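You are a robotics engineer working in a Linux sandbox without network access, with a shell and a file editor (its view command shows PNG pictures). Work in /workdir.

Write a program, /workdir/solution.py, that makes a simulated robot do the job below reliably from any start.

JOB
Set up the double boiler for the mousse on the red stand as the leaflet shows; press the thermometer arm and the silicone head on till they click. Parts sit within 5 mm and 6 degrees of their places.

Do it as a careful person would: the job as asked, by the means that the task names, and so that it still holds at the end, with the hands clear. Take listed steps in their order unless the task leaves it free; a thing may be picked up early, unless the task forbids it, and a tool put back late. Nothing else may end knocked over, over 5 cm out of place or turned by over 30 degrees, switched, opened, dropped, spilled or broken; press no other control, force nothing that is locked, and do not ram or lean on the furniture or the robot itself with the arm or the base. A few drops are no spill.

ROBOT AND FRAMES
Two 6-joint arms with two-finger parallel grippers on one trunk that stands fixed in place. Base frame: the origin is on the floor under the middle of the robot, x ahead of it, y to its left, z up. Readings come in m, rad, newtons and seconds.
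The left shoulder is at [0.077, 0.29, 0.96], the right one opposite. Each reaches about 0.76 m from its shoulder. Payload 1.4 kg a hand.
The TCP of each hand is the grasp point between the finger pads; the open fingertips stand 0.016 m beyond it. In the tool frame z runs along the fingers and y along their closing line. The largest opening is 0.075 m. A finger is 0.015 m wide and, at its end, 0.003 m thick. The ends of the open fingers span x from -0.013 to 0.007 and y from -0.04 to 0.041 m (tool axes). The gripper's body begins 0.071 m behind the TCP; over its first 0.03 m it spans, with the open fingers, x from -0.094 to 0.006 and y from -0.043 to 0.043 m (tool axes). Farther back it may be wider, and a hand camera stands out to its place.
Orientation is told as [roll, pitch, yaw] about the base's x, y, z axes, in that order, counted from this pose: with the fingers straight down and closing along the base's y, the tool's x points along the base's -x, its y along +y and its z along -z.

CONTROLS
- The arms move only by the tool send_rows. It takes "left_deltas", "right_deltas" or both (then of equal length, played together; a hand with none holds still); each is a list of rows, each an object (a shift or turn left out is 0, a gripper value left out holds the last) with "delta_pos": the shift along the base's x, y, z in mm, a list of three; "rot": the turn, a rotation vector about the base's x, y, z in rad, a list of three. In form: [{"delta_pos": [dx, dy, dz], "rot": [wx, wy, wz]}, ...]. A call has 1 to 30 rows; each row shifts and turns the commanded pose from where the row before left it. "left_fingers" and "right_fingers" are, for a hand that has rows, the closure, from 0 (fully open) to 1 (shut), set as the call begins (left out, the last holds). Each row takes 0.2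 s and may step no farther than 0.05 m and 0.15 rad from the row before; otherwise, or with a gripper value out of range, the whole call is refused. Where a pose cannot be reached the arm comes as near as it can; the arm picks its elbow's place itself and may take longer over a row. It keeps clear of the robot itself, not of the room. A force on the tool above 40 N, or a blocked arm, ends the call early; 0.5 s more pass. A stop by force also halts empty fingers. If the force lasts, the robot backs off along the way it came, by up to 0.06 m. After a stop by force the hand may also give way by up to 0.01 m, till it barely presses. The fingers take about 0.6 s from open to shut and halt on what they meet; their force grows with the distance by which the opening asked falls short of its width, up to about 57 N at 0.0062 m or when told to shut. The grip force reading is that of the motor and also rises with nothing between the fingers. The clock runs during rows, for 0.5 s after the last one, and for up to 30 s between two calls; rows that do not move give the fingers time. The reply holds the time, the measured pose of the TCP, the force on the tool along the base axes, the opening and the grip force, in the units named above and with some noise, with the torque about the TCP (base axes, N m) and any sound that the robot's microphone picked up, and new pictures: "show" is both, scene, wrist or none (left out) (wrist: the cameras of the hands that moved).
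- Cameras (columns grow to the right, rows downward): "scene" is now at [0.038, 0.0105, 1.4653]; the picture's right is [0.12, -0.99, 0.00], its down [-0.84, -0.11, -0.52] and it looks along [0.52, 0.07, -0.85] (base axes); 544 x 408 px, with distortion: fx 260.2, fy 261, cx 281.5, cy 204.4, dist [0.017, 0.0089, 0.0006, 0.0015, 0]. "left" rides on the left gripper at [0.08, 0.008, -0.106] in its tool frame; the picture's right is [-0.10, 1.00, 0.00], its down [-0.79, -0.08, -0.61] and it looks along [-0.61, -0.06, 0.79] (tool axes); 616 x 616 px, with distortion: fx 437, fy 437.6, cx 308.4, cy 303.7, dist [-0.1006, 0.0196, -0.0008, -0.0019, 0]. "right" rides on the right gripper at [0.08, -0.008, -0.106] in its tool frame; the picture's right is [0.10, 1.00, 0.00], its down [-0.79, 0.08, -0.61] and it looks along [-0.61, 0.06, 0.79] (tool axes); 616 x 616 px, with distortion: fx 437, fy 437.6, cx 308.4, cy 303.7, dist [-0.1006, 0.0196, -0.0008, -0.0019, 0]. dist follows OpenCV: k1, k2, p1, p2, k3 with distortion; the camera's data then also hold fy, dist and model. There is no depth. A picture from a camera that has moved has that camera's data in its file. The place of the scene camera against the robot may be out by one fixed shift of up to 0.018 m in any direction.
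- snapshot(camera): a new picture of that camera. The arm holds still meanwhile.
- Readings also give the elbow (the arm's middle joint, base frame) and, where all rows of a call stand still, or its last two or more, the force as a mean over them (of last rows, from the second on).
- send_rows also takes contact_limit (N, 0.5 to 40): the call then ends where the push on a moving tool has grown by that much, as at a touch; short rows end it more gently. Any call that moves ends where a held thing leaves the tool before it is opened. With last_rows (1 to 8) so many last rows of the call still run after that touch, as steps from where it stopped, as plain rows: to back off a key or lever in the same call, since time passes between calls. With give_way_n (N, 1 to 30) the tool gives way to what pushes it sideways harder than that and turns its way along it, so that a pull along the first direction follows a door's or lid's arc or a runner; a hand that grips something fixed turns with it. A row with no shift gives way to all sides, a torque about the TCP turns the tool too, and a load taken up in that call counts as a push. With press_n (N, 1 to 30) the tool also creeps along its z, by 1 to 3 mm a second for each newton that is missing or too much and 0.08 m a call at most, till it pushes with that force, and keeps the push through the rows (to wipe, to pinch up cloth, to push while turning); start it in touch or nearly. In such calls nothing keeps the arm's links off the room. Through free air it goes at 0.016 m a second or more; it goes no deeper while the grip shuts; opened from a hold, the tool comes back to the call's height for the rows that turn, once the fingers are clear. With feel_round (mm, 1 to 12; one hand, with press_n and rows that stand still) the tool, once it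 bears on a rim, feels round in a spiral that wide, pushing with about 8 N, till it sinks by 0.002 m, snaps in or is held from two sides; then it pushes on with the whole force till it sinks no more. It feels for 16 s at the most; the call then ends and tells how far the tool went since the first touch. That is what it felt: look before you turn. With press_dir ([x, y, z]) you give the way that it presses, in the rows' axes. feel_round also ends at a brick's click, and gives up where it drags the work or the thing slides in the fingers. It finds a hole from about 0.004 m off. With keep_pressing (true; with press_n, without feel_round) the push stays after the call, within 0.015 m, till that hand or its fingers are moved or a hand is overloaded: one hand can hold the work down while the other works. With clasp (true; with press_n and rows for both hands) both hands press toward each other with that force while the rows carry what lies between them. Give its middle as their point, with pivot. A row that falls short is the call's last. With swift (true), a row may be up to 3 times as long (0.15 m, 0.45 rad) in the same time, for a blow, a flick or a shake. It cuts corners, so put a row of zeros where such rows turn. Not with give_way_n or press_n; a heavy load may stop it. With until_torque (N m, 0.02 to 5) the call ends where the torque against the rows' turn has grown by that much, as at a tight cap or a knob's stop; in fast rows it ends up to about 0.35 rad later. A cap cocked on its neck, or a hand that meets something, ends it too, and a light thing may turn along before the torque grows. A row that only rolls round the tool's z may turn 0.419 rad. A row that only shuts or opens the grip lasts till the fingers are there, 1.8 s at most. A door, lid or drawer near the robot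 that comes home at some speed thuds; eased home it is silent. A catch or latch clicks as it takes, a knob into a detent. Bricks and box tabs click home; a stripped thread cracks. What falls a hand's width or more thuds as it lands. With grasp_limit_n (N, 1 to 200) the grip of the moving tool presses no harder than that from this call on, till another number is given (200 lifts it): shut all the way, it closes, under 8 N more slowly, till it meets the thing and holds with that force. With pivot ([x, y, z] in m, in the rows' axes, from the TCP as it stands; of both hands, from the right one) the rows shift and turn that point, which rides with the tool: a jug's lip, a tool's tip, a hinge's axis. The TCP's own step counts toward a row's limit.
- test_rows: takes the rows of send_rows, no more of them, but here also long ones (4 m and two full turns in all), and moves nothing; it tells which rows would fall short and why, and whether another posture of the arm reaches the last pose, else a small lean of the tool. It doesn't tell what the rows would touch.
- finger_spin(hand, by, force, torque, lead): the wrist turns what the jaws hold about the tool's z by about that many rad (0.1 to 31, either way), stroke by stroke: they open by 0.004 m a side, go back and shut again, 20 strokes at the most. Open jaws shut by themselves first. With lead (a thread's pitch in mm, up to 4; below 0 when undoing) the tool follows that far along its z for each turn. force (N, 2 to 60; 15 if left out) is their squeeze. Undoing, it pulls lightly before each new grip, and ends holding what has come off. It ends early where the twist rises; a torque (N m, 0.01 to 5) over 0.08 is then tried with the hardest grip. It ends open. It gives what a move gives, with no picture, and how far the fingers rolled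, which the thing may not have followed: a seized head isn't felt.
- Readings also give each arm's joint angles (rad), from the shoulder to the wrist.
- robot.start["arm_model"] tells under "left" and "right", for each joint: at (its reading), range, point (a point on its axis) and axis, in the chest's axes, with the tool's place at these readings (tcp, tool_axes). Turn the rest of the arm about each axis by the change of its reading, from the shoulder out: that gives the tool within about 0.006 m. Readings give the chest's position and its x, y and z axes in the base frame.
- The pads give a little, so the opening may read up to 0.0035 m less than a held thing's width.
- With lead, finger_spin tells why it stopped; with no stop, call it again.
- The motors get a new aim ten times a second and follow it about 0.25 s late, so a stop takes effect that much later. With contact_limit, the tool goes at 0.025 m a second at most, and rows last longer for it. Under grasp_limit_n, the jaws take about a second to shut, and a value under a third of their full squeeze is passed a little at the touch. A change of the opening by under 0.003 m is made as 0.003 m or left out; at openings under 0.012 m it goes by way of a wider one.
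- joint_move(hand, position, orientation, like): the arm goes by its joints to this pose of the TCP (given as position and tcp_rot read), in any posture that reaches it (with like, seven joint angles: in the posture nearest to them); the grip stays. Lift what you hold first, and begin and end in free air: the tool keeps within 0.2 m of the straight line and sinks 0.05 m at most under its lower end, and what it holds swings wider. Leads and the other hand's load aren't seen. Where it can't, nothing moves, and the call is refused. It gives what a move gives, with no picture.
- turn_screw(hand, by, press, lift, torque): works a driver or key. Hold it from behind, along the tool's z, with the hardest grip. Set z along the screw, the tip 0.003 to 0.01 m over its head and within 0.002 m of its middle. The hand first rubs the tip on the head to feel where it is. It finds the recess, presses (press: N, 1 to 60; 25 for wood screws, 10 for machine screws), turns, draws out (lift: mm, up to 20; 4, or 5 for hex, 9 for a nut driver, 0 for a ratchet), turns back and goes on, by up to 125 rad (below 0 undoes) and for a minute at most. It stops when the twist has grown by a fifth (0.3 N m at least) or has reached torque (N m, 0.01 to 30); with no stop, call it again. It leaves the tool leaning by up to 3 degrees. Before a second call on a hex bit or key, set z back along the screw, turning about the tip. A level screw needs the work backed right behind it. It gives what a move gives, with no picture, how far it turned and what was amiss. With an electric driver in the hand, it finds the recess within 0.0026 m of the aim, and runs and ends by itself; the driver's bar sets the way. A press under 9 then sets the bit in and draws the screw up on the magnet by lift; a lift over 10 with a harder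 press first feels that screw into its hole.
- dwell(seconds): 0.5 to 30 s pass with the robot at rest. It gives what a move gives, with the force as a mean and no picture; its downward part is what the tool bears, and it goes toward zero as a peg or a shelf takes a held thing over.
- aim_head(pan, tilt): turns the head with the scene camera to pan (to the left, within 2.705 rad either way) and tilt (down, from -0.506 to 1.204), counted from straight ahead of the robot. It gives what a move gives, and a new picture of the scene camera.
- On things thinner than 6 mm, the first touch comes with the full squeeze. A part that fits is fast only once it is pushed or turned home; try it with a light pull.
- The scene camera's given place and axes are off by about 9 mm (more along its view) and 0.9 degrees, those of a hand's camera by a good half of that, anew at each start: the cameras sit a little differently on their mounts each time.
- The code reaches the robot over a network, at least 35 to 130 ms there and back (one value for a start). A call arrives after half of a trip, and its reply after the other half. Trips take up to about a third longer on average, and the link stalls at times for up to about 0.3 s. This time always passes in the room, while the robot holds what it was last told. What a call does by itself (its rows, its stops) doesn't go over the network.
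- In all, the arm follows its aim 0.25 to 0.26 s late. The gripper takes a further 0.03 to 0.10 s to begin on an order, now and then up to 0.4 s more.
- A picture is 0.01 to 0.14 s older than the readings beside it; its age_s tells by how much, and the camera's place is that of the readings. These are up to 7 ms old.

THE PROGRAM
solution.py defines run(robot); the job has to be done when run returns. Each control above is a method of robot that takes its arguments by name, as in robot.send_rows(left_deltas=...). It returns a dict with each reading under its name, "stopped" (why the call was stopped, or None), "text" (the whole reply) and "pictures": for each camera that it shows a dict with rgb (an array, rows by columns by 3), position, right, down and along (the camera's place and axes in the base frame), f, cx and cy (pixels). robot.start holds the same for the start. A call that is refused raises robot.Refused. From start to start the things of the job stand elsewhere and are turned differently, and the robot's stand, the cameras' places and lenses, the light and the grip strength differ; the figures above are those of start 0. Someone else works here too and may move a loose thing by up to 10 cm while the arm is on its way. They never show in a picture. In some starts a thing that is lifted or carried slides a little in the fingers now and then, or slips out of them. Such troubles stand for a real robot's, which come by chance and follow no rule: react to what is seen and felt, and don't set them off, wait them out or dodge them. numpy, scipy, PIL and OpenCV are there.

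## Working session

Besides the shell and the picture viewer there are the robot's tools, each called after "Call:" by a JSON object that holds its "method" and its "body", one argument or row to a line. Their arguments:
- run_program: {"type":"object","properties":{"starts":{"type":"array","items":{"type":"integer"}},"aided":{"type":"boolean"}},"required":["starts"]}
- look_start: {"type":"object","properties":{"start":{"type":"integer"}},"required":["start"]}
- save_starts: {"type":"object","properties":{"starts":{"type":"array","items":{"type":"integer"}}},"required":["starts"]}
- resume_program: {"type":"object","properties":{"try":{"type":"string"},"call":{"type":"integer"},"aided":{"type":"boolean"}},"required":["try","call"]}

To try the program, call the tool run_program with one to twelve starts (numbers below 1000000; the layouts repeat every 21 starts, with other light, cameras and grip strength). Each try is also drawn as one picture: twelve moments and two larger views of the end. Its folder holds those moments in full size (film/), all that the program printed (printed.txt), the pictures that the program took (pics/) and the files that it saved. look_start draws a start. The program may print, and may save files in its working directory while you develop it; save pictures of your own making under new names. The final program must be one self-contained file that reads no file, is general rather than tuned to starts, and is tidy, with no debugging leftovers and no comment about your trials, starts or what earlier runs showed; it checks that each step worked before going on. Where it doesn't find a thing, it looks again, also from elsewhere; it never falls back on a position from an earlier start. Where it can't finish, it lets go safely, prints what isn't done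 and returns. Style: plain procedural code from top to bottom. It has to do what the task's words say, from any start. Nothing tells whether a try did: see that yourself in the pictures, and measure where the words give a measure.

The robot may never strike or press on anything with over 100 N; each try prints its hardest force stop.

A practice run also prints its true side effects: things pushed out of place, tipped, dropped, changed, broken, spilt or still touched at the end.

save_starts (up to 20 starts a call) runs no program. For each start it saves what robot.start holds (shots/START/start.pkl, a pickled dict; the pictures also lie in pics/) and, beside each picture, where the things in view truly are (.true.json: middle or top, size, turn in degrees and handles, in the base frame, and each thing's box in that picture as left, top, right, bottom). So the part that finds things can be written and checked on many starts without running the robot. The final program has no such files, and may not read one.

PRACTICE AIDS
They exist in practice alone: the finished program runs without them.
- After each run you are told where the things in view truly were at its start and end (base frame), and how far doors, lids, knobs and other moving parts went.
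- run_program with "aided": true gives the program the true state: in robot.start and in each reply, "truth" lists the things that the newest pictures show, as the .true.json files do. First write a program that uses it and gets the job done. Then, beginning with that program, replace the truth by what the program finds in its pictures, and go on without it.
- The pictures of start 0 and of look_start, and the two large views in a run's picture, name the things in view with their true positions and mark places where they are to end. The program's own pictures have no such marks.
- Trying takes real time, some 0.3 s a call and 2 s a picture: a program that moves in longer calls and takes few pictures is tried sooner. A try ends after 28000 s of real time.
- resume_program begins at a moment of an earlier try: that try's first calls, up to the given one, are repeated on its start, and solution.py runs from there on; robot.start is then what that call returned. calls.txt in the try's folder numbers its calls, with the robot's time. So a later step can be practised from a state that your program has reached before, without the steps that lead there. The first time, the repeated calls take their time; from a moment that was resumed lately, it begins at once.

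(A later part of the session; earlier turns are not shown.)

Call:
{"method": "run_program", "body": {
  "starts": [159,160,161,162,163,164,165,166,167,168,169,170]
}}

```text
start 159: the program ran to its end; ended at 1112 s after 505 calls; force stops 0; side effects: none; picture: runs/044_start159/film.png
truly, at the start (base frame, m): pot stand middle [0.587, -0.017, 0.821], turned -93.0 degrees; small steel pot middle [0.455, 0.322, 0.776], turned -88.0 degrees; small glass bowl middle [0.634, 0.326, 0.773], turned -94.0 degrees; chocolate chunk middle [0.368, 0.1, 0.748], turned -164.0 degrees; chocolate chunk middle [0.464, 0.188, 0.748], turned 5.0 degrees; chocolate chunk middle [0.37, -0.003, 0.748], turned -6.0 degrees; yolk cup middle [0.445, 0.121, 0.761], turned -103.0 degrees; beech spatula middle [0.55, -0.433, 0.763], turned -93.0 degrees; spatula handle middle [0.558, -0.373, 0.764], turned -93.0 degrees; dial thermometer middle [0.69, -0.344, 0.755], turned 132.0 degrees; silicone head middle [0.496, -0.298, 0.765], turned -93.0 degrees; thermometer arm middle [0.422, -0.163, 0.752], turned 105.0 degrees; chocolate platter middle [0.423, -0.05, 0.744], turned -90.0 degrees; utensil rest middle [0.564, -0.365, 0.793], turned -93.0 degrees; door lever middle [0.239, 0.472, 1.021], turned to -0.0 degrees (shut 0.0, open 40.0)
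truly, at the end (base frame, m): pot stand middle [0.587, -0.017, 0.821], turned -93.0 degrees; small steel pot middle [0.592, 0.067, 0.784], turned -93.0 degrees; small glass bowl middle [0.59, 0.067, 0.815], turned -130.0 degrees; chocolate chunk middle [0.592, 0.089, 0.795], turned -92.0 degrees; chocolate chunk middle [0.569, 0.053, 0.795], turned 115.0 degrees; chocolate chunk middle [0.612, 0.053, 0.795], turned 56.0 degrees; yolk cup middle [0.541, -0.112, 0.769], turned -127.0 degrees; beech spatula middle [0.636, -0.086, 0.863], turned -94.0 degrees; spatula handle middle [0.633, -0.152, 0.837], turned -95.0 degrees; dial thermometer middle [0.591, 0.031, 0.867], turned 169.0 degrees; silicone head middle [0.633, -0.152, 0.936], turned -95.0 degrees; thermometer arm middle [0.588, -0.006, 0.897], turned -93.0 degrees; door lever middle [0.239, 0.472, 1.021], turned to -0.0 degrees (shut 0.0, open 40.0); utensil rest middle [0.564, -0.366, 0.793], turned -93.0 degrees
truly, parts that move: door lever turns from 0 (shut) to 40 (open) degrees: -0 at the start, -0 to -0 on the way, -0 at the end; door turns from 0 (shut) to 100 (open) degrees: 0 at the start, 0 to 0 on the way, 0 at the end
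the pot is not where it was
The double boiler is set up.

start 160: the program ran to its end; ended at 949 s after 409 calls; force stops 0; side effects: none; picture: runs/044_start160/film.png
truly, at the start (base frame, m): pot stand middle [0.477, 0.076, 0.821], turned -85.0 degrees; small steel pot middle [0.381, 0.441, 0.776], turned -89.0 degrees; small glass bowl middle [0.677, 0.422, 0.773], turned 10.0 degrees; chocolate chunk middle [0.266, 0.396, 0.748], turned -12.0 degrees; chocolate chunk middle [0.33, -0.057, 0.748], turned 166.0 degrees; chocolate chunk middle [0.329, 0.147, 0.756], turned -110.0 degrees; yolk cup middle [0.292, 0.22, 0.761], turned 23.0 degrees; beech spatula middle [0.452, -0.3, 0.763], turned -91.0 degrees; spatula handle middle [0.457, -0.24, 0.764], turned -91.0 degrees; dial thermometer middle [0.604, -0.19, 0.755], turned -54.0 degrees; silicone head middle [0.393, -0.167, 0.765], turned -91.0 degrees; thermometer arm middle [0.313, 0.006, 0.755], turned -153.0 degrees; chocolate platter middle [0.328, 0.075, 0.744], turned -91.0 degrees; utensil rest middle [0.463, -0.232, 0.793], turned -91.0 degrees
truly, at the end (base frame, m): pot stand middle [0.477, 0.076, 0.821], turned -85.0 degrees; small steel pot middle [0.472, 0.16, 0.784], turned 95.0 degrees; small glass bowl middle [0.471, 0.161, 0.815], turned -71.0 degrees; chocolate chunk middle [0.45, 0.144, 0.795], turned -55.0 degrees; chocolate chunk middle [0.469, 0.182, 0.795], turned 94.0 degrees; chocolate chunk middle [0.492, 0.149, 0.795], turned 153.0 degrees; yolk cup middle [0.445, -0.025, 0.769], turned -17.0 degrees; beech spatula middle [0.534, 0.012, 0.863], turned -88.0 degrees; spatula handle middle [0.539, -0.052, 0.837], turned -85.0 degrees;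 dial thermometer middle [0.472, 0.123, 0.867], turned 62.0 degrees; silicone head middle [0.539, -0.052, 0.936], turned -83.0 degrees; thermometer arm middle [0.476, 0.087, 0.897], turned -85.0 degrees; door lever middle [0.139, 0.622, 1.021], turned to -0.0 degrees (shut 0.0, open 40.0); utensil rest middle [0.463, -0.232, 0.793], turned -91.0 degrees
truly, parts that move: door lever turns from 0 (shut) to 40 (open) degrees: -0 at the start, -0 to -0 on the way, -0 at the end
the cup is not where it was
The double boiler is set up.

start 161: the program ran to its end; ended at 898 s after 405 calls; force stops 0; side effects: none; picture: runs/044_start161/film.png
truly, at the start (base frame, m): pot stand middle [0.56, 0.085, 0.821], turned -83.0 degrees; small steel pot middle [0.42, 0.489, 0.776], turned -44.0 degrees; small glass bowl middle [0.697, 0.44, 0.773], turned -127.0 degrees; chocolate chunk middle [0.554, 0.313, 0.748], turned -34.0 degrees; chocolate chunk middle [0.349, 0.23, 0.748], turned 175.0 degrees; chocolate chunk middle [0.338, 0.05, 0.755], turned 32.0 degrees; yolk cup middle [0.351, 0.301, 0.761], turned 40.0 degrees; beech spatula middle [0.466, -0.292, 0.763], turned -97.0 degrees; spatula handle middle [0.471, -0.237, 0.764], turned -109.0 degrees; dial thermometer middle [0.588, -0.266, 0.758], turned 98.0 degrees; silicone head middle [0.411, -0.155, 0.765], turned -93.0 degrees; thermometer arm middle [0.374, -0.057, 0.747], turned -40.0 degrees; chocolate platter middle [0.373, 0.1, 0.744], turned -90.0 degrees; utensil rest middle [0.48, -0.222, 0.793], turned -93.0 degrees; door lever middle [0.189, 0.622, 1.021], turned to -0.0 degrees (shut 0.0, open 40.0)
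truly, at the end (base frame, m): pot stand middle [0.56, 0.085, 0.821], turned -83.0 degrees; small steel pot middle [0.551, 0.167, 0.784], turned -83.0 degrees; small glass bowl middle [0.55, 0.166, 0.815], turned -117.0 degrees; chocolate chunk middle [0.547, 0.191, 0.795], turned -83.0 degrees; chocolate chunk middle [0.531, 0.154, 0.795], turned -53.0 degrees; chocolate chunk middle [0.573, 0.157, 0.795], turned 156.0 degrees; yolk cup middle [0.53, -0.015, 0.769], turned 92.0 degrees; beech spatula middle [0.617, 0.024, 0.863], turned -82.0 degrees; spatula handle middle [0.627, -0.04, 0.837], turned -82.0 degrees; dial thermometer middle [0.554, 0.134, 0.867], turned -71.0 degrees; silicone head middle [0.628, -0.04, 0.936], turned -81.0 degrees; thermometer arm middle [0.559, 0.097, 0.897], turned -83.0 degrees; door lever middle [0.189, 0.622, 1.021], turned to -0.0 degrees (shut 0.0, open 40.0); utensil rest middle [0.479, -0.222, 0.793], turned -93.0 degrees
truly, parts that move: door lever turns from 0 (shut) to 40 (open) degrees: -0 at the start, -0 to -0 on the way, -0 at the end
the bowl slipped out of the fingers
The double boiler is set up.

start 162: the program ran to its end; ended at 979 s after 411 calls; force stops 0; side effects: none; picture: runs/044_start162/film.png
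truly, at the start (base frame, m): pot stand middle [0.488, 0.102, 0.821], turned -80.0 degrees; small steel pot middle [0.353, 0.436, 0.776], turned 59.0 degrees; small glass bowl middle [0.61, 0.451, 0.773], turned -148.0 degrees; chocolate chunk middle [0.299, -0.077, 0.748], turned 9.0 degrees; chocolate chunk middle [0.31, 0.171, 0.756], turned -141.0 degrees; chocolate chunk middle [0.287, 0.003, 0.752], turned 26.0 degrees; yolk cup middle [0.315, 0.271, 0.761], turned 110.0 degrees; beech spatula middle [0.434, -0.318, 0.763], turned -92.0 degrees; spatula handle middle [0.441, -0.258, 0.764], turned -92.0 degrees; dial thermometer middle [0.585, -0.268, 0.755], turned 115.0 degrees; silicone head middle [0.378, -0.184, 0.765], turned -92.0 degrees; thermometer arm middle [0.458, -0.177, 0.755], turned 106.0 degrees; chocolate platter middle [0.323, 0.1, 0.744], turned -90.0 degrees; utensil rest middle [0.447, -0.25, 0.793], turned -92.0 degrees; double boiler leaflet middle [0.719, 0.088, 0.873], turned -89.0 degrees
truly, at the end (base frame, m): pot stand middle [0.488, 0.102, 0.821], turned -80.0 degrees; small steel pot middle [0.472, 0.182, 0.784], turned -79.0 degrees; small glass bowl middle [0.473, 0.181, 0.815], turned -147.0 degrees; chocolate chunk middle [0.456, 0.169, 0.795], turned 131.0 degrees; chocolate chunk middle [0.471, 0.207, 0.795], turned -169.0 degrees; chocolate chunk middle [0.496, 0.175, 0.795], turned 161.0 degrees; yolk cup middle [0.464, -0.001, 0.769], turned 77.0 degrees; beech spatula middle [0.552, 0.045, 0.863], turned -77.0 degrees; spatula handle middle [0.563, -0.019, 0.837], turned -77.0 degrees; dial thermometer middle [0.481, 0.149, 0.867], turned 169.0 degrees; silicone head middle [0.564, -0.019, 0.936], turned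 -77.0 degrees; thermometer arm middle [0.486, 0.113, 0.897], turned -80.0 degrees; door lever middle [0.139, 0.622, 1.021], turned to -0.0 degrees (shut 0.0, open 40.0); utensil rest middle [0.447, -0.25, 0.793], turned -92.0 degrees
truly, parts that move: door lever turns from 0 (shut) to 40 (open) degrees: -0 at the start, -0 to -0 on the way, -0 at the end
The double boiler is set up.

start 163: the program ran to its end; ended at 984 s after 432 calls; force stops 0; side effects: none; picture: runs/044_start163/film.png
truly, at the start (base frame, m): pot stand middle [0.423, 0.142, 0.821], turned -90.0 degrees; small steel pot middle [0.294, 0.532, 0.776], turned 50.0 degrees; small glass bowl middle [0.553, 0.46, 0.773], turned 94.0 degrees; chocolate chunk middle [0.543, 0.23, 0.748], turned 77.0 degrees; chocolate chunk middle [0.282, 0.169, 0.756], turned 178.0 degrees; chocolate chunk middle [0.234, 0.199, 0.756], turned 138.0 degrees; yolk cup middle [0.257, 0.287, 0.761], turned -96.0 degrees; beech spatula middle [0.401, -0.268, 0.763], turned -85.0 degrees; spatula handle middle [0.4, -0.208, 0.764], turned -85.0 degrees; dial thermometer middle [0.52, -0.2, 0.765], turned -43.0 degrees; silicone head middle [0.329, -0.142, 0.765], turned -85.0 degrees; thermometer arm middle [0.23, -0.135, 0.747], turned -89.0 degrees; chocolate platter middle [0.256, 0.144, 0.744], turned -85.0 degrees; utensil rest middle [0.405, -0.199, 0.793], turned -85.0 degrees; double boiler leaflet middle [0.677, 0.15, 0.873], turned -90.0 degrees
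truly, at the end (base frame, m): pot stand middle [0.423, 0.142, 0.821], turned -90.0 degrees; small steel pot middle [0.422, 0.224, 0.784], turned -92.0 degrees; small glass bowl middle [0.422, 0.223, 0.815], turned 13.0 degrees; chocolate chunk middle [0.401, 0.211, 0.795], turned -151.0 degrees; chocolate chunk middle [0.422, 0.248, 0.795], turned -180.0 degrees; chocolate chunk middle [0.443, 0.213, 0.795], turned -122.0 degrees; yolk cup middle [0.381, 0.044, 0.769], turned -91.0 degrees; beech spatula middle [0.472, 0.074, 0.863], turned -89.0 degrees; spatula handle middle [0.474, 0.01, 0.837], turned -89.0 degrees; dial thermometer middle [0.424, 0.189, 0.867], turned 64.0 degrees; silicone head middle [0.475, 0.01, 0.936], turned -88.0 degrees; thermometer arm middle [0.423, 0.153, 0.897], turned -90.0 degrees; utensil rest middle [0.405, -0.199, 0.793], turned -85.0 degrees
truly, parts that move: door lever turns from 0 (shut) to 40 (open) degrees: -0 at the start, -0 to -0 on the way, -0 at the end
The double boiler is set up.

start 164: the program ran to its end; ended at 944 s after 418 calls; force stops 0; side effects: none; picture: runs/044_start164/film.png
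truly, at the start (base frame, m): pot stand middle [0.544, -0.018, 0.821], turned -86.0 degrees; small steel pot middle [0.478, 0.304, 0.776], turned 177.0 degrees; small glass bowl middle [0.696, 0.362, 0.773], turned 171.0 degrees; chocolate chunk middle [0.347, 0.085, 0.756], turned -164.0 degrees; chocolate chunk middle [0.385, -0.051, 0.756], turned 175.0 degrees; chocolate chunk middle [0.315, -0.018, 0.748], turned -3.0 degrees; yolk cup middle [0.375, 0.152, 0.761], turned -81.0 degrees; beech spatula middle [0.552, -0.411, 0.763], turned -90.0 degrees; spatula handle middle [0.556, -0.351, 0.764], turned -90.0 degrees; dial thermometer middle [0.696, -0.327, 0.759], turned 5.0 degrees; silicone head middle [0.49, -0.279, 0.765], turned -90.0 degrees; thermometer arm middle [0.405, -0.345, 0.747], turned -88.0 degrees; chocolate platter middle [0.373, 0.0, 0.744], turned -90.0 degrees; utensil rest middle [0.562, -0.343, 0.793], turned -90.0 degrees
truly, at the end (base frame, m): pot stand middle [0.544, -0.018, 0.821], turned -86.0 degrees; small steel pot middle [0.537, 0.064, 0.784], turned 94.0 degrees; small glass bowl middle [0.536, 0.065, 0.815], turned 168.0 degrees; chocolate chunk middle [0.561, 0.054, 0.795], turned -117.0 degrees; chocolate chunk middle [0.537, 0.087, 0.795], turned 92.0 degrees; chocolate chunk middle [0.52, 0.05, 0.795], turned 125.0 degrees; yolk cup middle [0.51, -0.118, 0.769], turned -115.0 degrees; beech spatula middle [0.601, -0.08, 0.863], turned -88.0 degrees; spatula handle middle [0.606, -0.147, 0.837], turned -84.0 degrees; dial thermometer middle [0.541, 0.029, 0.867], turned 68.0 degrees; silicone head middle [0.606, -0.147, 0.936], turned -83.0 degrees; thermometer arm middle [0.544, -0.007, 0.897], turned -86.0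 degrees; door lever middle [0.189, 0.522, 1.021], turned to -0.0 degrees (shut 0.0, open 40.0); utensil rest middle [0.562, -0.342, 0.793], turned -90.0 degrees
truly, parts that move: door lever turns from 0 (shut) to 40 (open) degrees: -0 at the start, -0 to -0 on the way, -0 at the end
The double boiler is set up.

start 165: the program ran to its end; ended at 930 s after 419 calls; force stops 0; side effects: none; picture: runs/044_start165/film.png
truly, at the start (base frame, m): pot stand middle [0.447, 0.129, 0.821], turned -94.0 degrees; small steel pot middle [0.317, 0.453, 0.776], turned 178.0 degrees; small glass bowl middle [0.564, 0.429, 0.773], turned 25.0 degrees; chocolate chunk middle [0.247, -0.081, 0.748], turned -150.0 degrees; chocolate chunk middle [0.238, 0.121, 0.753], turned 97.0 degrees; chocolate chunk middle [0.304, -0.031, 0.748], turned -71.0 degrees; yolk cup middle [0.257, 0.293, 0.761], turned 32.0 degrees; beech spatula middle [0.357, -0.297, 0.763], turned -90.0 degrees; spatula handle middle [0.36, -0.237, 0.764], turned -90.0 degrees; dial thermometer middle [0.418, -0.134, 0.755], turned -14.0 degrees; silicone head middle [0.294, -0.166, 0.765], turned -90.0 degrees; thermometer arm middle [0.654, -0.16, 0.747], turned 158.0 degrees; chocolate platter middle [0.279, 0.123, 0.744], turned -96.0 degrees; utensil rest middle [0.366, -0.228, 0.793], turned -90.0 degrees; double boiler leaflet middle [0.677, 0.1, 0.873], turned -90.0 degrees
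truly, at the end (base frame, m): pot stand middle [0.447, 0.129, 0.821], turned -94.0 degrees; small steel pot middle [0.455, 0.212, 0.784], turned 85.0 degrees; small glass bowl middle [0.455, 0.213, 0.815], turned -77.0 degrees; chocolate chunk middle [0.472, 0.198, 0.795], turned -35.0 degrees; chocolate chunk middle [0.454, 0.234, 0.795], turned -4.0 degrees; chocolate chunk middle [0.431, 0.201, 0.795], turned 25.0 degrees; yolk cup middle [0.398, 0.035, 0.769], turned -121.0 degrees; beech spatula middle [0.494, 0.059, 0.863], turned -96.0 degrees; spatula handle middle [0.49, -0.006, 0.837], turned -97.0 degrees; dial thermometer middle [0.451, 0.177, 0.867], turned 150.0 degrees; silicone head middle [0.49, -0.006, 0.936], turned -96.0 degrees; thermometer arm middle [0.448, 0.14, 0.897], turned -94.0 degrees; utensil rest middle [0.366, -0.229, 0.793], turned -90.0 degrees; door lever middle [0.089, 0.622, 1.021], turned to -0.0 degrees (shut 0.0, open 40.0)
truly, parts that move: door lever turns from 0 (shut) to 40 (open) degrees: -0 at the start, -0 to -0 on the way, -0 at the end
the thermometer slipped out of the fingers
The double boiler is set up.

start 166: the program ran to its end; ended at 946 s after 445 calls; force stops 0; side effects: none; picture: runs/044_start166/film.png
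truly, at the start (base frame, m): pot stand middle [0.525, 0.042, 0.821], turned -89.0 degrees; small steel pot middle [0.401, 0.389, 0.776], turned -135.0 degrees; small glass bowl middle [0.666, 0.364, 0.773], turned -87.0 degrees; chocolate chunk middle [0.389, -0.113, 0.748], turned -178.0 degrees; chocolate chunk middle [0.336, -0.13, 0.748], turned -166.0 degrees; chocolate chunk middle [0.319, 0.147, 0.748], turned -149.0 degrees; yolk cup middle [0.377, 0.223, 0.761], turned 122.0 degrees; beech spatula middle [0.473, -0.338, 0.763], turned -90.0 degrees; spatula handle middle [0.477, -0.278, 0.764], turned -90.0 degrees; dial thermometer middle [0.591, -0.202, 0.808], turned -90.0 degrees; silicone head middle [0.411, -0.207, 0.765], turned -90.0 degrees; thermometer arm middle [0.503, -0.407, 0.747], turned -166.0 degrees; chocolate platter middle [0.38, 0.07, 0.744], turned -90.0 degrees; utensil rest middle [0.483, -0.27, 0.793], turned -90.0 degrees
truly, at the end (base frame, m): pot stand middle [0.525, 0.042, 0.821], turned -89.0 degrees; small steel pot middle [0.523, 0.127, 0.784], turned 92.0 degrees; small glass bowl middle [0.524, 0.125, 0.815], turned -86.0 degrees; chocolate chunk middle [0.502, 0.114, 0.795], turned -60.0 degrees; chocolate chunk middle [0.523, 0.148, 0.795], turned -179.0 degrees; chocolate chunk middle [0.545, 0.113, 0.795], turned -120.0 degrees; yolk cup middle [0.484, -0.055, 0.769], turned 98.0 degrees; beech spatula middle [0.578, -0.023, 0.863], turned -88.0 degrees; spatula handle middle [0.579, -0.09, 0.837], turned -89.0 degrees; dial thermometer middle [0.526, 0.09, 0.867], turned -31.0 degrees; silicone head middle [0.579, -0.09, 0.936], turned -91.0 degrees; thermometer arm middle [0.525, 0.053, 0.897], turned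 -90.0 degrees; door lever middle [0.189, 0.572, 1.021], turned to -0.0 degrees (shut 0.0, open 40.0); utensil rest middle [0.483, -0.27, 0.793], turned -90.0 degrees
truly, parts that move: door lever turns from 0 (shut) to 40 (open) degrees: -0 at the start, -0 to -0 on the way, -0 at the end
The double boiler is set up.

start 167: the program ran to its end; ended at 891 s after 384 calls; force stops 0; side effects: none; picture: runs/044_start167/film.png
truly, at the start (base frame, m): pot stand middle [0.521, 0.091, 0.821], turned -89.0 degrees; small steel pot middle [0.401, 0.394, 0.776], turned -99.0 degrees; small glass bowl middle [0.669, 0.401, 0.773], turned -12.0 degrees; chocolate chunk middle [0.383, -0.041, 0.754], turned -112.0 degrees; chocolate chunk middle [0.373, -0.095, 0.748], turned 168.0 degrees; chocolate chunk middle [0.314, -0.001, 0.748], turned 63.0 degrees; yolk cup middle [0.355, 0.199, 0.761], turned -154.0 degrees; beech spatula middle [0.506, -0.307, 0.763], turned -88.0 degrees; spatula handle middle [0.507, -0.247, 0.764], turned -88.0 degrees; dial thermometer middle [0.703, -0.338, 0.797], turned 153.0 degrees; silicone head middle [0.438, -0.179, 0.765], turned -88.0 degrees; thermometer arm middle [0.536, -0.175, 0.755], turned -178.0 degrees; chocolate platter middle [0.379, 0.057, 0.744], turned -92.0 degrees; utensil rest middle [0.513, -0.239, 0.793], turned -88.0 degrees
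truly, at the end (base frame, m): pot stand middle [0.521, 0.091, 0.821], turned -89.0 degrees; small steel pot middle [0.52, 0.173, 0.784], turned 90.0 degrees; small glass bowl middle [0.519, 0.172, 0.815], turned -4.0 degrees; chocolate chunk middle [0.541, 0.162, 0.795], turned -30.0 degrees; chocolate chunk middle [0.5, 0.162, 0.795], turned -149.0 degrees; chocolate chunk middle [0.52, 0.197, 0.795], turned 0.0 degrees; yolk cup middle [0.48, -0.007, 0.769], turned 169.0 degrees; beech spatula middle [0.572, 0.024, 0.863], turned -88.0 degrees; spatula handle middle [0.576, -0.041, 0.837], turned -88.0 degrees; dial thermometer middle [0.521, 0.139, 0.867], turned -49.0 degrees; silicone head middle [0.576, -0.041, 0.936], turned -87.0 degrees; thermometer arm middle [0.521, 0.102, 0.897], turned -89.0 degrees; door lever middle [0.189, 0.572, 1.021], turned to -0.0 degrees (shut 0.0, open 40.0); utensil rest middle [0.513, -0.239, 0.793], turned -88.0 degrees
truly, parts that move: door lever turns from 0 (shut) to 40 (open) degrees: -0 at the start, -0 to -0 on the way, -0 at the end
The double boiler is set up.

start 168: the program ran to its end; ended at 1221 s after 568 calls; force stops 0; side effects: none; picture: runs/044_start168/film.png
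truly, at the start (base frame, m): pot stand middle [0.584, 0.036, 0.821], turned -89.0 degrees; small steel pot middle [0.444, 0.349, 0.776], turned 135.0 degrees; small glass bowl middle [0.71, 0.372, 0.773], turned -86.0 degrees; chocolate chunk middle [0.367, -0.037, 0.748], turned -179.0 degrees; chocolate chunk middle [0.378, 0.022, 0.752], turned 34.0 degrees; chocolate chunk middle [0.422, -0.107, 0.752], turned -161.0 degrees; yolk cup middle [0.424, 0.135, 0.761], turned -91.0 degrees; beech spatula middle [0.545, -0.397, 0.763], turned -94.0 degrees; spatula handle middle [0.553, -0.337, 0.764], turned -94.0 degrees; dial thermometer middle [0.603, -0.191, 0.758], turned -176.0 degrees; silicone head middle [0.492, -0.262, 0.765], turned -94.0 degrees; thermometer arm middle [0.413, -0.154, 0.747], turned -180.0 degrees; chocolate platter middle [0.423, 0.0, 0.744], turned -90.0 degrees; door lever middle [0.239, 0.522, 1.021], turned to -0.0 degrees (shut 0.0, open 40.0); utensil rest middle [0.56, -0.329, 0.793], turned -94.0 degrees
truly, at the end (base frame, m): pot stand middle [0.584, 0.036, 0.821], turned -89.0 degrees; small steel pot middle [0.583, 0.118, 0.784], turned 90.0 degrees; small glass bowl middle [0.582, 0.12, 0.815], turned -90.0 degrees; chocolate chunk middle [0.603, 0.11, 0.795], turned -118.0 degrees; chocolate chunk middle [0.581, 0.142, 0.795], turned 0.0 degrees; chocolate chunk middle [0.561, 0.109, 0.795], turned -59.0 degrees; yolk cup middle [0.544, -0.062, 0.769], turned -112.0 degrees; beech spatula middle [0.636, -0.03, 0.863], turned -88.0 degrees; spatula handle middle [0.638, -0.096, 0.837], turned -88.0 degrees; dial thermometer middle [0.582, 0.084, 0.867], turned 177.0 degrees; silicone head middle [0.637, -0.096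, 0.936], turned -91.0 degrees; thermometer arm middle [0.583, 0.047, 0.897], turned -89.0 degrees; door lever middle [0.239, 0.522, 1.021], turned to -0.0 degrees (shut 0.0, open 40.0); utensil rest middle [0.56, -0.329, 0.793], turned -93.0 degrees
truly, parts that move: door lever turns from 0 (shut) to 40 (open) degrees: -0 at the start, -0 to -0 on the way, -0 at the end
the fingers did not get hold of the silicone head
The double boiler is set up.

start 169: the program ran to its end; ended at 995 s after 428 calls; force stops 0; side effects: none; picture: runs/044_start169/film.png
truly, at the start (base frame, m): pot stand middle [0.466, -0.052, 0.821], turned -91.0 degrees; small steel pot middle [0.364, 0.303, 0.776], turned 79.0 degrees; small glass bowl middle [0.582, 0.264, 0.773], turned -170.0 degrees; chocolate chunk middle [0.32, -0.027, 0.756], turned -162.0 degrees; chocolate chunk middle [0.311, 0.055, 0.752], turned -115.0 degrees; chocolate chunk middle [0.33, -0.189, 0.748], turned 83.0 degrees; yolk cup middle [0.316, 0.132, 0.761], turned 33.0 degrees; beech spatula middle [0.413, -0.462, 0.763], turned -84.0 degrees; spatula handle middle [0.41, -0.402, 0.764], turned -84.0 degrees; dial thermometer middle [0.543, -0.322, 0.755], turned -178.0 degrees; silicone head middle [0.337, -0.339, 0.765], turned -84.0 degrees; thermometer arm middle [0.434, -0.328, 0.755], turned -174.0 degrees; chocolate platter middle [0.323, -0.05, 0.744], turned -90.0 degrees; utensil rest middle [0.415, -0.393, 0.793], turned -84.0 degrees; door lever middle [0.139, 0.472, 1.021], turned to -0.0 degrees (shut 0.0, open 40.0); double boiler leaflet middle [0.732, -0.066, 0.873], turned -89.0 degrees
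truly, at the end (base frame, m): pot stand middle [0.466, -0.052, 0.821], turned -91.0 degrees; small steel pot middle [0.466, 0.031, 0.784], turned -91.0 degrees; small glass bowl middle [0.466, 0.03, 0.815], turned 161.0 degrees; chocolate chunk middle [0.449, 0.019, 0.795], turned -61.0 degrees; chocolate chunk middle [0.488, 0.019, 0.795], turned -31.0 degrees; chocolate chunk middle [0.467, 0.053, 0.795], turned 178.0 degrees; yolk cup middle [0.425, -0.148, 0.769], turned -42.0 degrees; beech spatula middle [0.518, -0.119, 0.863], turned -93.0 degrees; spatula handle middle [0.516, -0.185, 0.837], turned -92.0 degrees; dial thermometer middle [0.467, -0.005, 0.867], turned 178.0 degrees; silicone head middle [0.516, -0.184, 0.936], turned -93.0 degrees; thermometer arm middle [0.467, -0.041, 0.897], turned -91.0 degrees; door lever middle [0.139, 0.472, 1.021], turned to -0.0 degrees (shut 0.0, open 40.0); utensil rest middle [0.415, -0.393, 0.793], turned -84.0 degrees
truly, parts that move: door lever turns from 0 (shut) to 40 (open) degrees: -0 at the start, -0 to -0 on the way, -0 at the end
the fingers did not get hold of the chunk 1
The double boiler is set up.

start 170: the program ran to its end; ended at 822 s after 365 calls; force stops 0; side effects: none; picture: runs/044_start170/film.png
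truly, at the start (base frame, m): pot stand middle [0.472, -0.023, 0.821], turned -91.0 degrees; small steel pot middle [0.321, 0.339, 0.776], turned 77.0 degrees; small glass bowl middle [0.719, 0.347, 0.773], turned -140.0 degrees; chocolate chunk middle [0.32, -0.16, 0.748], turned -144.0 degrees; chocolate chunk middle [0.31, 0.037, 0.756], turned -100.0 degrees; chocolate chunk middle [0.289, -0.047, 0.753], turned 15.0 degrees; yolk cup middle [0.307, 0.159, 0.761], turned 128.0 degrees; beech spatula middle [0.417, -0.402, 0.763], turned -91.0 degrees; spatula handle middle [0.422, -0.342, 0.764], turned -91.0 degrees; dial thermometer middle [0.466, -0.252, 0.755], turned 140.0 degrees; silicone head middle [0.357, -0.27, 0.765], turned -91.0 degrees; chocolate platter middle [0.321, -0.009, 0.744], turned -79.0 degrees; utensil rest middle [0.428, -0.334, 0.793], turned -91.0 degrees; double boiler leaflet middle [0.733, -0.028, 0.873], turned -91.0 degrees
truly, at the end (base frame, m): pot stand middle [0.472, -0.023, 0.821], turned -91.0 degrees; small steel pot middle [0.471, 0.062, 0.784], turned -92.0 degrees; small glass bowl middle [0.471, 0.06, 0.815], turned -135.0 degrees; chocolate chunk middle [0.493, 0.048, 0.795], turned -122.0 degrees; chocolate chunk middle [0.474, 0.084, 0.795], turned -91.0 degrees; chocolate chunk middle [0.452, 0.05, 0.795], turned 119.0 degrees; yolk cup middle [0.429, -0.12, 0.769], turned 105.0 degrees; beech spatula middle [0.523, -0.09, 0.863], turned -87.0 degrees; spatula handle middle [0.521, -0.156, 0.837], turned -91.0 degrees; dial thermometer middle [0.471, 0.025, 0.867], turned 167.0 degrees; silicone head middle [0.522, -0.156, 0.936], turned -88.0 degrees; thermometer arm middle [0.472, -0.011, 0.897],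 turned -91.0 degrees; door lever middle [0.139, 0.522, 1.021], turned to -0.0 degrees (shut 0.0, open 40.0); utensil rest middle [0.428, -0.334, 0.793], turned -91.0 degrees
truly, parts that move: door lever turns from 0 (shut) to 40 (open) degrees: -0 at the start, -0 to -0 on the way, -0 at the end
The double boiler is set up.
```

```bash
cd /workdir && cat > /tmp/ends44.txt << 'EOF'
159 587 -17 821 -93|592 67 784 -93|590 67 815 -130|592 89 795 -92|569 53 795 115|612 53 795 56|541 -112 769 -127|636 -86 863 -94|633 -152 837 -95|591 31 867 169|633 -152 936 -95|588 -6 897 -93
160 477 76 821 -85|472 160 784 95|471 161 815 -71|450 144 795 -55|469 182 795 94|492 149 795 153|445 -25 769 -17|534 12 863 -88|539 -52 837 -85|472 123 867 62|539 -52 936 -83|476 87 897 -85
161 560 85 821 -83|551 167 784 -83|550 166 815 -117|547 191 795 -83|531 154 795 -53|573 157 795 156|530 -15 769 92|617 24 863 -82|627 -40 837 -82|554 134 867 -71|628 -40 936 -81|559 97 897 -83
162 488 102 821 -80|472 182 784 -79|473 181 815 -147|456 169 795 131|471 207 795 -169|496 175 795 161|464 -1 769 77|552 45 863 -77|563 -19 837 -77|481 149 867 169|564 -19 936 -77|486 113 897 -80
163 423 142 821 -90|422 224 784 -92|422 223 815 13|401 211 795 -151|422 248 795 -180|443 213 795 -122|381 44 769 -91|472 74 863 -89|474 10 837 -89|424 189 867 64|475 10 936 -88|423 153 897 -90
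164 544 -18 821 -86|537 64 784 94|536 65 815 168|561 54 795 -117|537 87 795 92|520 50 795 125|510 -118 769 -115|601 -80 863 -88|606 -147 837 -84|541 29 867 68|606 -147 936 -83|544 -7 897 -86
165 447 129 821 -94|455 212 784 85|455 213 815 -77|472 198 795 -35|454 234 795 -4|431 201 795 25|398 35 769 -121|494 59 863 -96|490 -6 837 -97|451 177 867 150|490 -6 936 -96|448 140 897 -94
166 525 42 821 -89|523 127 784 92|524 125 815 -86|502 114 795 -60|523 148 795 -179|545 113 795 -120|484 -55 769 98|578 -23 863 -88|579 -90 837 -89|526 90 867 -31|579 -90 936 -91|525 53 897 -90
167 521 91 821 -89|520 173 784 90|519 172 815 -4|541 162 795 -30|500 162 795 -149|520 197 795 0|480 -7 769 169|572 24 863 -88|576 -41 837 -88|521 139 867 -49|576 -41 936 -87|521 102 897 -89
168 584 36 821 -89|583 118 784 90|582 120 815 -90|603 110 795 -118|581 142 795 0|561 109 795 -59|544 -62 769 -112|636 -30 863 -88|638 -96 837 -88|582 84 867 177|637 -96 936 -91|583 47 897 -89
169 466 -52 821 -91|466 31 784 -91|466 30 815 161|449 19 795 -61|488 19 795 -31|467 53 795 178|425 -148 769 -42|518 -119 863 -93|516 -185 837 -92|467 -5 867 178|516 -184 936 -93|467 -41 897 -91
170 472 -23 821 -91|471 62 784 -92|471 60 815 -135|493 48 795 -122|474 84 795 -91|452 50 795 119|429 -120 769 105|523 -90 863 -87|521 -156 837 -91|471 25 867 167|522 -156 936 -88|472 -11 897 -91
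EOF
cat dev/ends.py; python3 dev/ends.py /tmp/ends44.txt; cmp solution.py runs/044_start170/solution.py && echo same; ls runs/044_start170 runs/044_start170/film
```

```text
# true end poses copied from run_program replies (mm, deg): stand pot bowl c c c cup beech handle therm head arm
import numpy as np,sys
Z=[821,784,815,795,795,795,769,863,837,867,936,897]
N='pot bowl c c c cup beech handle therm head arm'.split()
PL=[(0,82.5),(0,82.5),None,None,None,(-40.8,-97.4),(52,-67.5),(52,-132.5),(0,47.5),(52,-132.5),(0,10.8)]
SYM=[180,0,90,90,90,0,180,180,0,180,360]
rot=lambda a:np.array([[np.cos(a),-np.sin(a)],[np.sin(a),np.cos(a)]])
for l in open(sys.argv[1]):
    s,*v=l.replace('|',' ').split(); v=np.array(v,float).reshape(12,4)
    R=rot(np.radians(v[0,3]+90)); out=[];W=[]
    for n,p,sy,z,t in zip(N,PL,SYM,Z[1:],v[1:]):
        c=R.T@(t[:2]-v[0,:2]); a=t[3]-v[0,3]
        if p is None:
            k=min([-120,120,0],key=lambda k:np.linalg.norm(c-rot(np.radians(k))@[0,24]-[0,82.5])); p=rot(np.radians(k))@[0,24]+[0,82.5]; a-=k
        e=np.linalg.norm([*(c-p),t[2]-z]); a=abs((a+sy/2)%sy-sy/2) if sy else 0
        out.append(f'{n} {e:.1f}/{a:.0f}');W.append((e,a))
    print(s,'worst %.1f mm %.0f deg |'%tuple(np.max(W,0)),*out)
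159 worst 2.1 mm 2 deg | pot 1.8/0 bowl 2.1/0 c 0.7/1 c 1.8/2 c 0.9/1 cup 0.2/0 beech 1.3/1 handle 1.0/2 therm 1.6/0 head 1.0/2 arm 0.5/0
160 worst 3.1 mm 3 deg | pot 2.8/0 bowl 3.1/0 c 0.4/0 c 1.3/1 c 1.1/2 cup 0.4/0 beech 1.5/3 handle 1.5/0 therm 0.9/0 head 1.5/2 arm 0.2/0
161 worst 2.9 mm 2 deg | pot 1.1/0 bowl 0.9/0 c 0.3/0 c 1.6/0 c 1.1/1 cup 2.1/0 beech 2.9/1 handle 0.8/1 therm 1.9/0 head 0.3/2 arm 1.3/0
162 worst 2.3 mm 3 deg | pot 2.1/1 bowl 2.3/0 c 1.4/1 c 1.5/1 c 0.2/1 cup 0.7/0 beech 1.2/3 handle 0.9/3 therm 1.3/0 head 1.8/3 arm 0.4/0
163 worst 3.0 mm 2 deg | pot 1.1/2 bowl 1.8/0 c 1.9/1 c 1.1/0 c 0.9/2 cup 1.3/0 beech 3.0/1 handle 1.1/1 therm 1.1/0 head 0.5/2 arm 0.2/0
164 worst 2.4 mm 3 deg | pot 1.3/0 bowl 2.4/0 c 1.2/1 c 1.3/2 c 1.9/1 cup 0.1/0 beech 1.8/2 handle 1.0/2 therm 0.5/0 head 1.0/3 arm 0.8/0
165 worst 2.8 mm 3 deg | pot 2.4/1 bowl 2.8/0 c 0.7/1 c 1.3/0 c 0.3/1 cup 1.5/0 beech 1.0/2 handle 0.9/3 therm 0.9/0 head 0.9/2 arm 0.3/0
166 worst 2.6 mm 2 deg | pot 2.6/1 bowl 0.7/0 c 2.1/1 c 0.5/0 c 0.5/1 cup 2.2/0 beech 1.6/1 handle 0.5/0 therm 1.9/0 head 0.5/2 arm 0.3/1
167 worst 2.2 mm 2 deg | pot 0.7/1 bowl 1.6/0 c 0.5/1 c 1.3/0 c 1.0/1 cup 1.9/0 beech 2.2/1 handle 0.8/1 therm 1.0/0 head 0.8/2 arm 0.3/0
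168 worst 3.2 mm 2 deg | pot 0.7/1 bowl 1.6/0 c 3.2/1 c 1.2/1 c 3.0/0 cup 0.9/0 beech 1.3/1 handle 0.5/1 therm 1.3/0 head 1.4/2 arm 0.8/0
169 worst 2.6 mm 2 deg | pot 1.5/0 bowl 1.5/0 c 2.6/0 c 0.9/0 c 1.7/1 cup 1.6/0 beech 1.8/2 handle 0.5/1 therm 0.5/0 head 1.4/2 arm 0.8/0
170 worst 3.5 mm 4 deg | pot 3.5/1 bowl 2.5/0 c 1.3/1 c 0.5/0 c 2.2/0 cup 0.6/0 beech 1.4/4 handle 0.8/0 therm 1.9/0 head 0.5/3 arm 1.2/0
same
runs/044_start170:
calls.txt
film
film.png
pics
printed.txt
solution.py

runs/044_start170/film:
00_0s.png
01_37s.png
02_104s.png
03_162s.png
04_207s.png
05_252s.png
06_331s.png
07_401s.png
08_484s.png
09_597s.png
10_750s.png
11_822s.png
```

```bash
cd /workdir && python3 - << 'EOF'
from PIL import Image, ImageDraw
import glob
ims=[]
for s in range(159,171):
    f=sorted(glob.glob(f'runs/044_start{s}/film/*.png'))
    im=Image.open(f[-1]).convert('RGB')
    print(s,f[-1],im.size)
    im=im.crop((150,10,550,340))
    ImageDraw.Draw(im).text((4,4),str(s),fill=(255,255,0))
    ims.append(im)
W,H=ims[0].size
m=Image.new('RGB',(W*4,H*3))
for i,im in enumerate(ims):
    m.paste(im,((i%4)*W,(i//4)*H))
m.save('/tmp/ends44.png')
EOF
```

```text
159 runs/044_start159/film/11_1112s.png (640, 400)
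160 runs/044_start160/film/11_949s.png (640, 400)
161 runs/044_start161/film/11_898s.png (640, 400)
162 runs/044_start162/film/11_979s.png (640, 400)
163 runs/044_start163/film/11_984s.png (640, 400)
164 runs/044_start164/film/11_944s.png (640, 400)
165 runs/044_start165/film/11_930s.png (640, 400)
166 runs/044_start166/film/11_946s.png (640, 400)
167 runs/044_start167/film/11_891s.png (640, 400)
168 runs/044_start168/film/11_1221s.png (640, 400)
169 runs/044_start169/film/11_995s.png (640, 400)
170 runs/044_start170/film/11_822s.png (640, 400)
```

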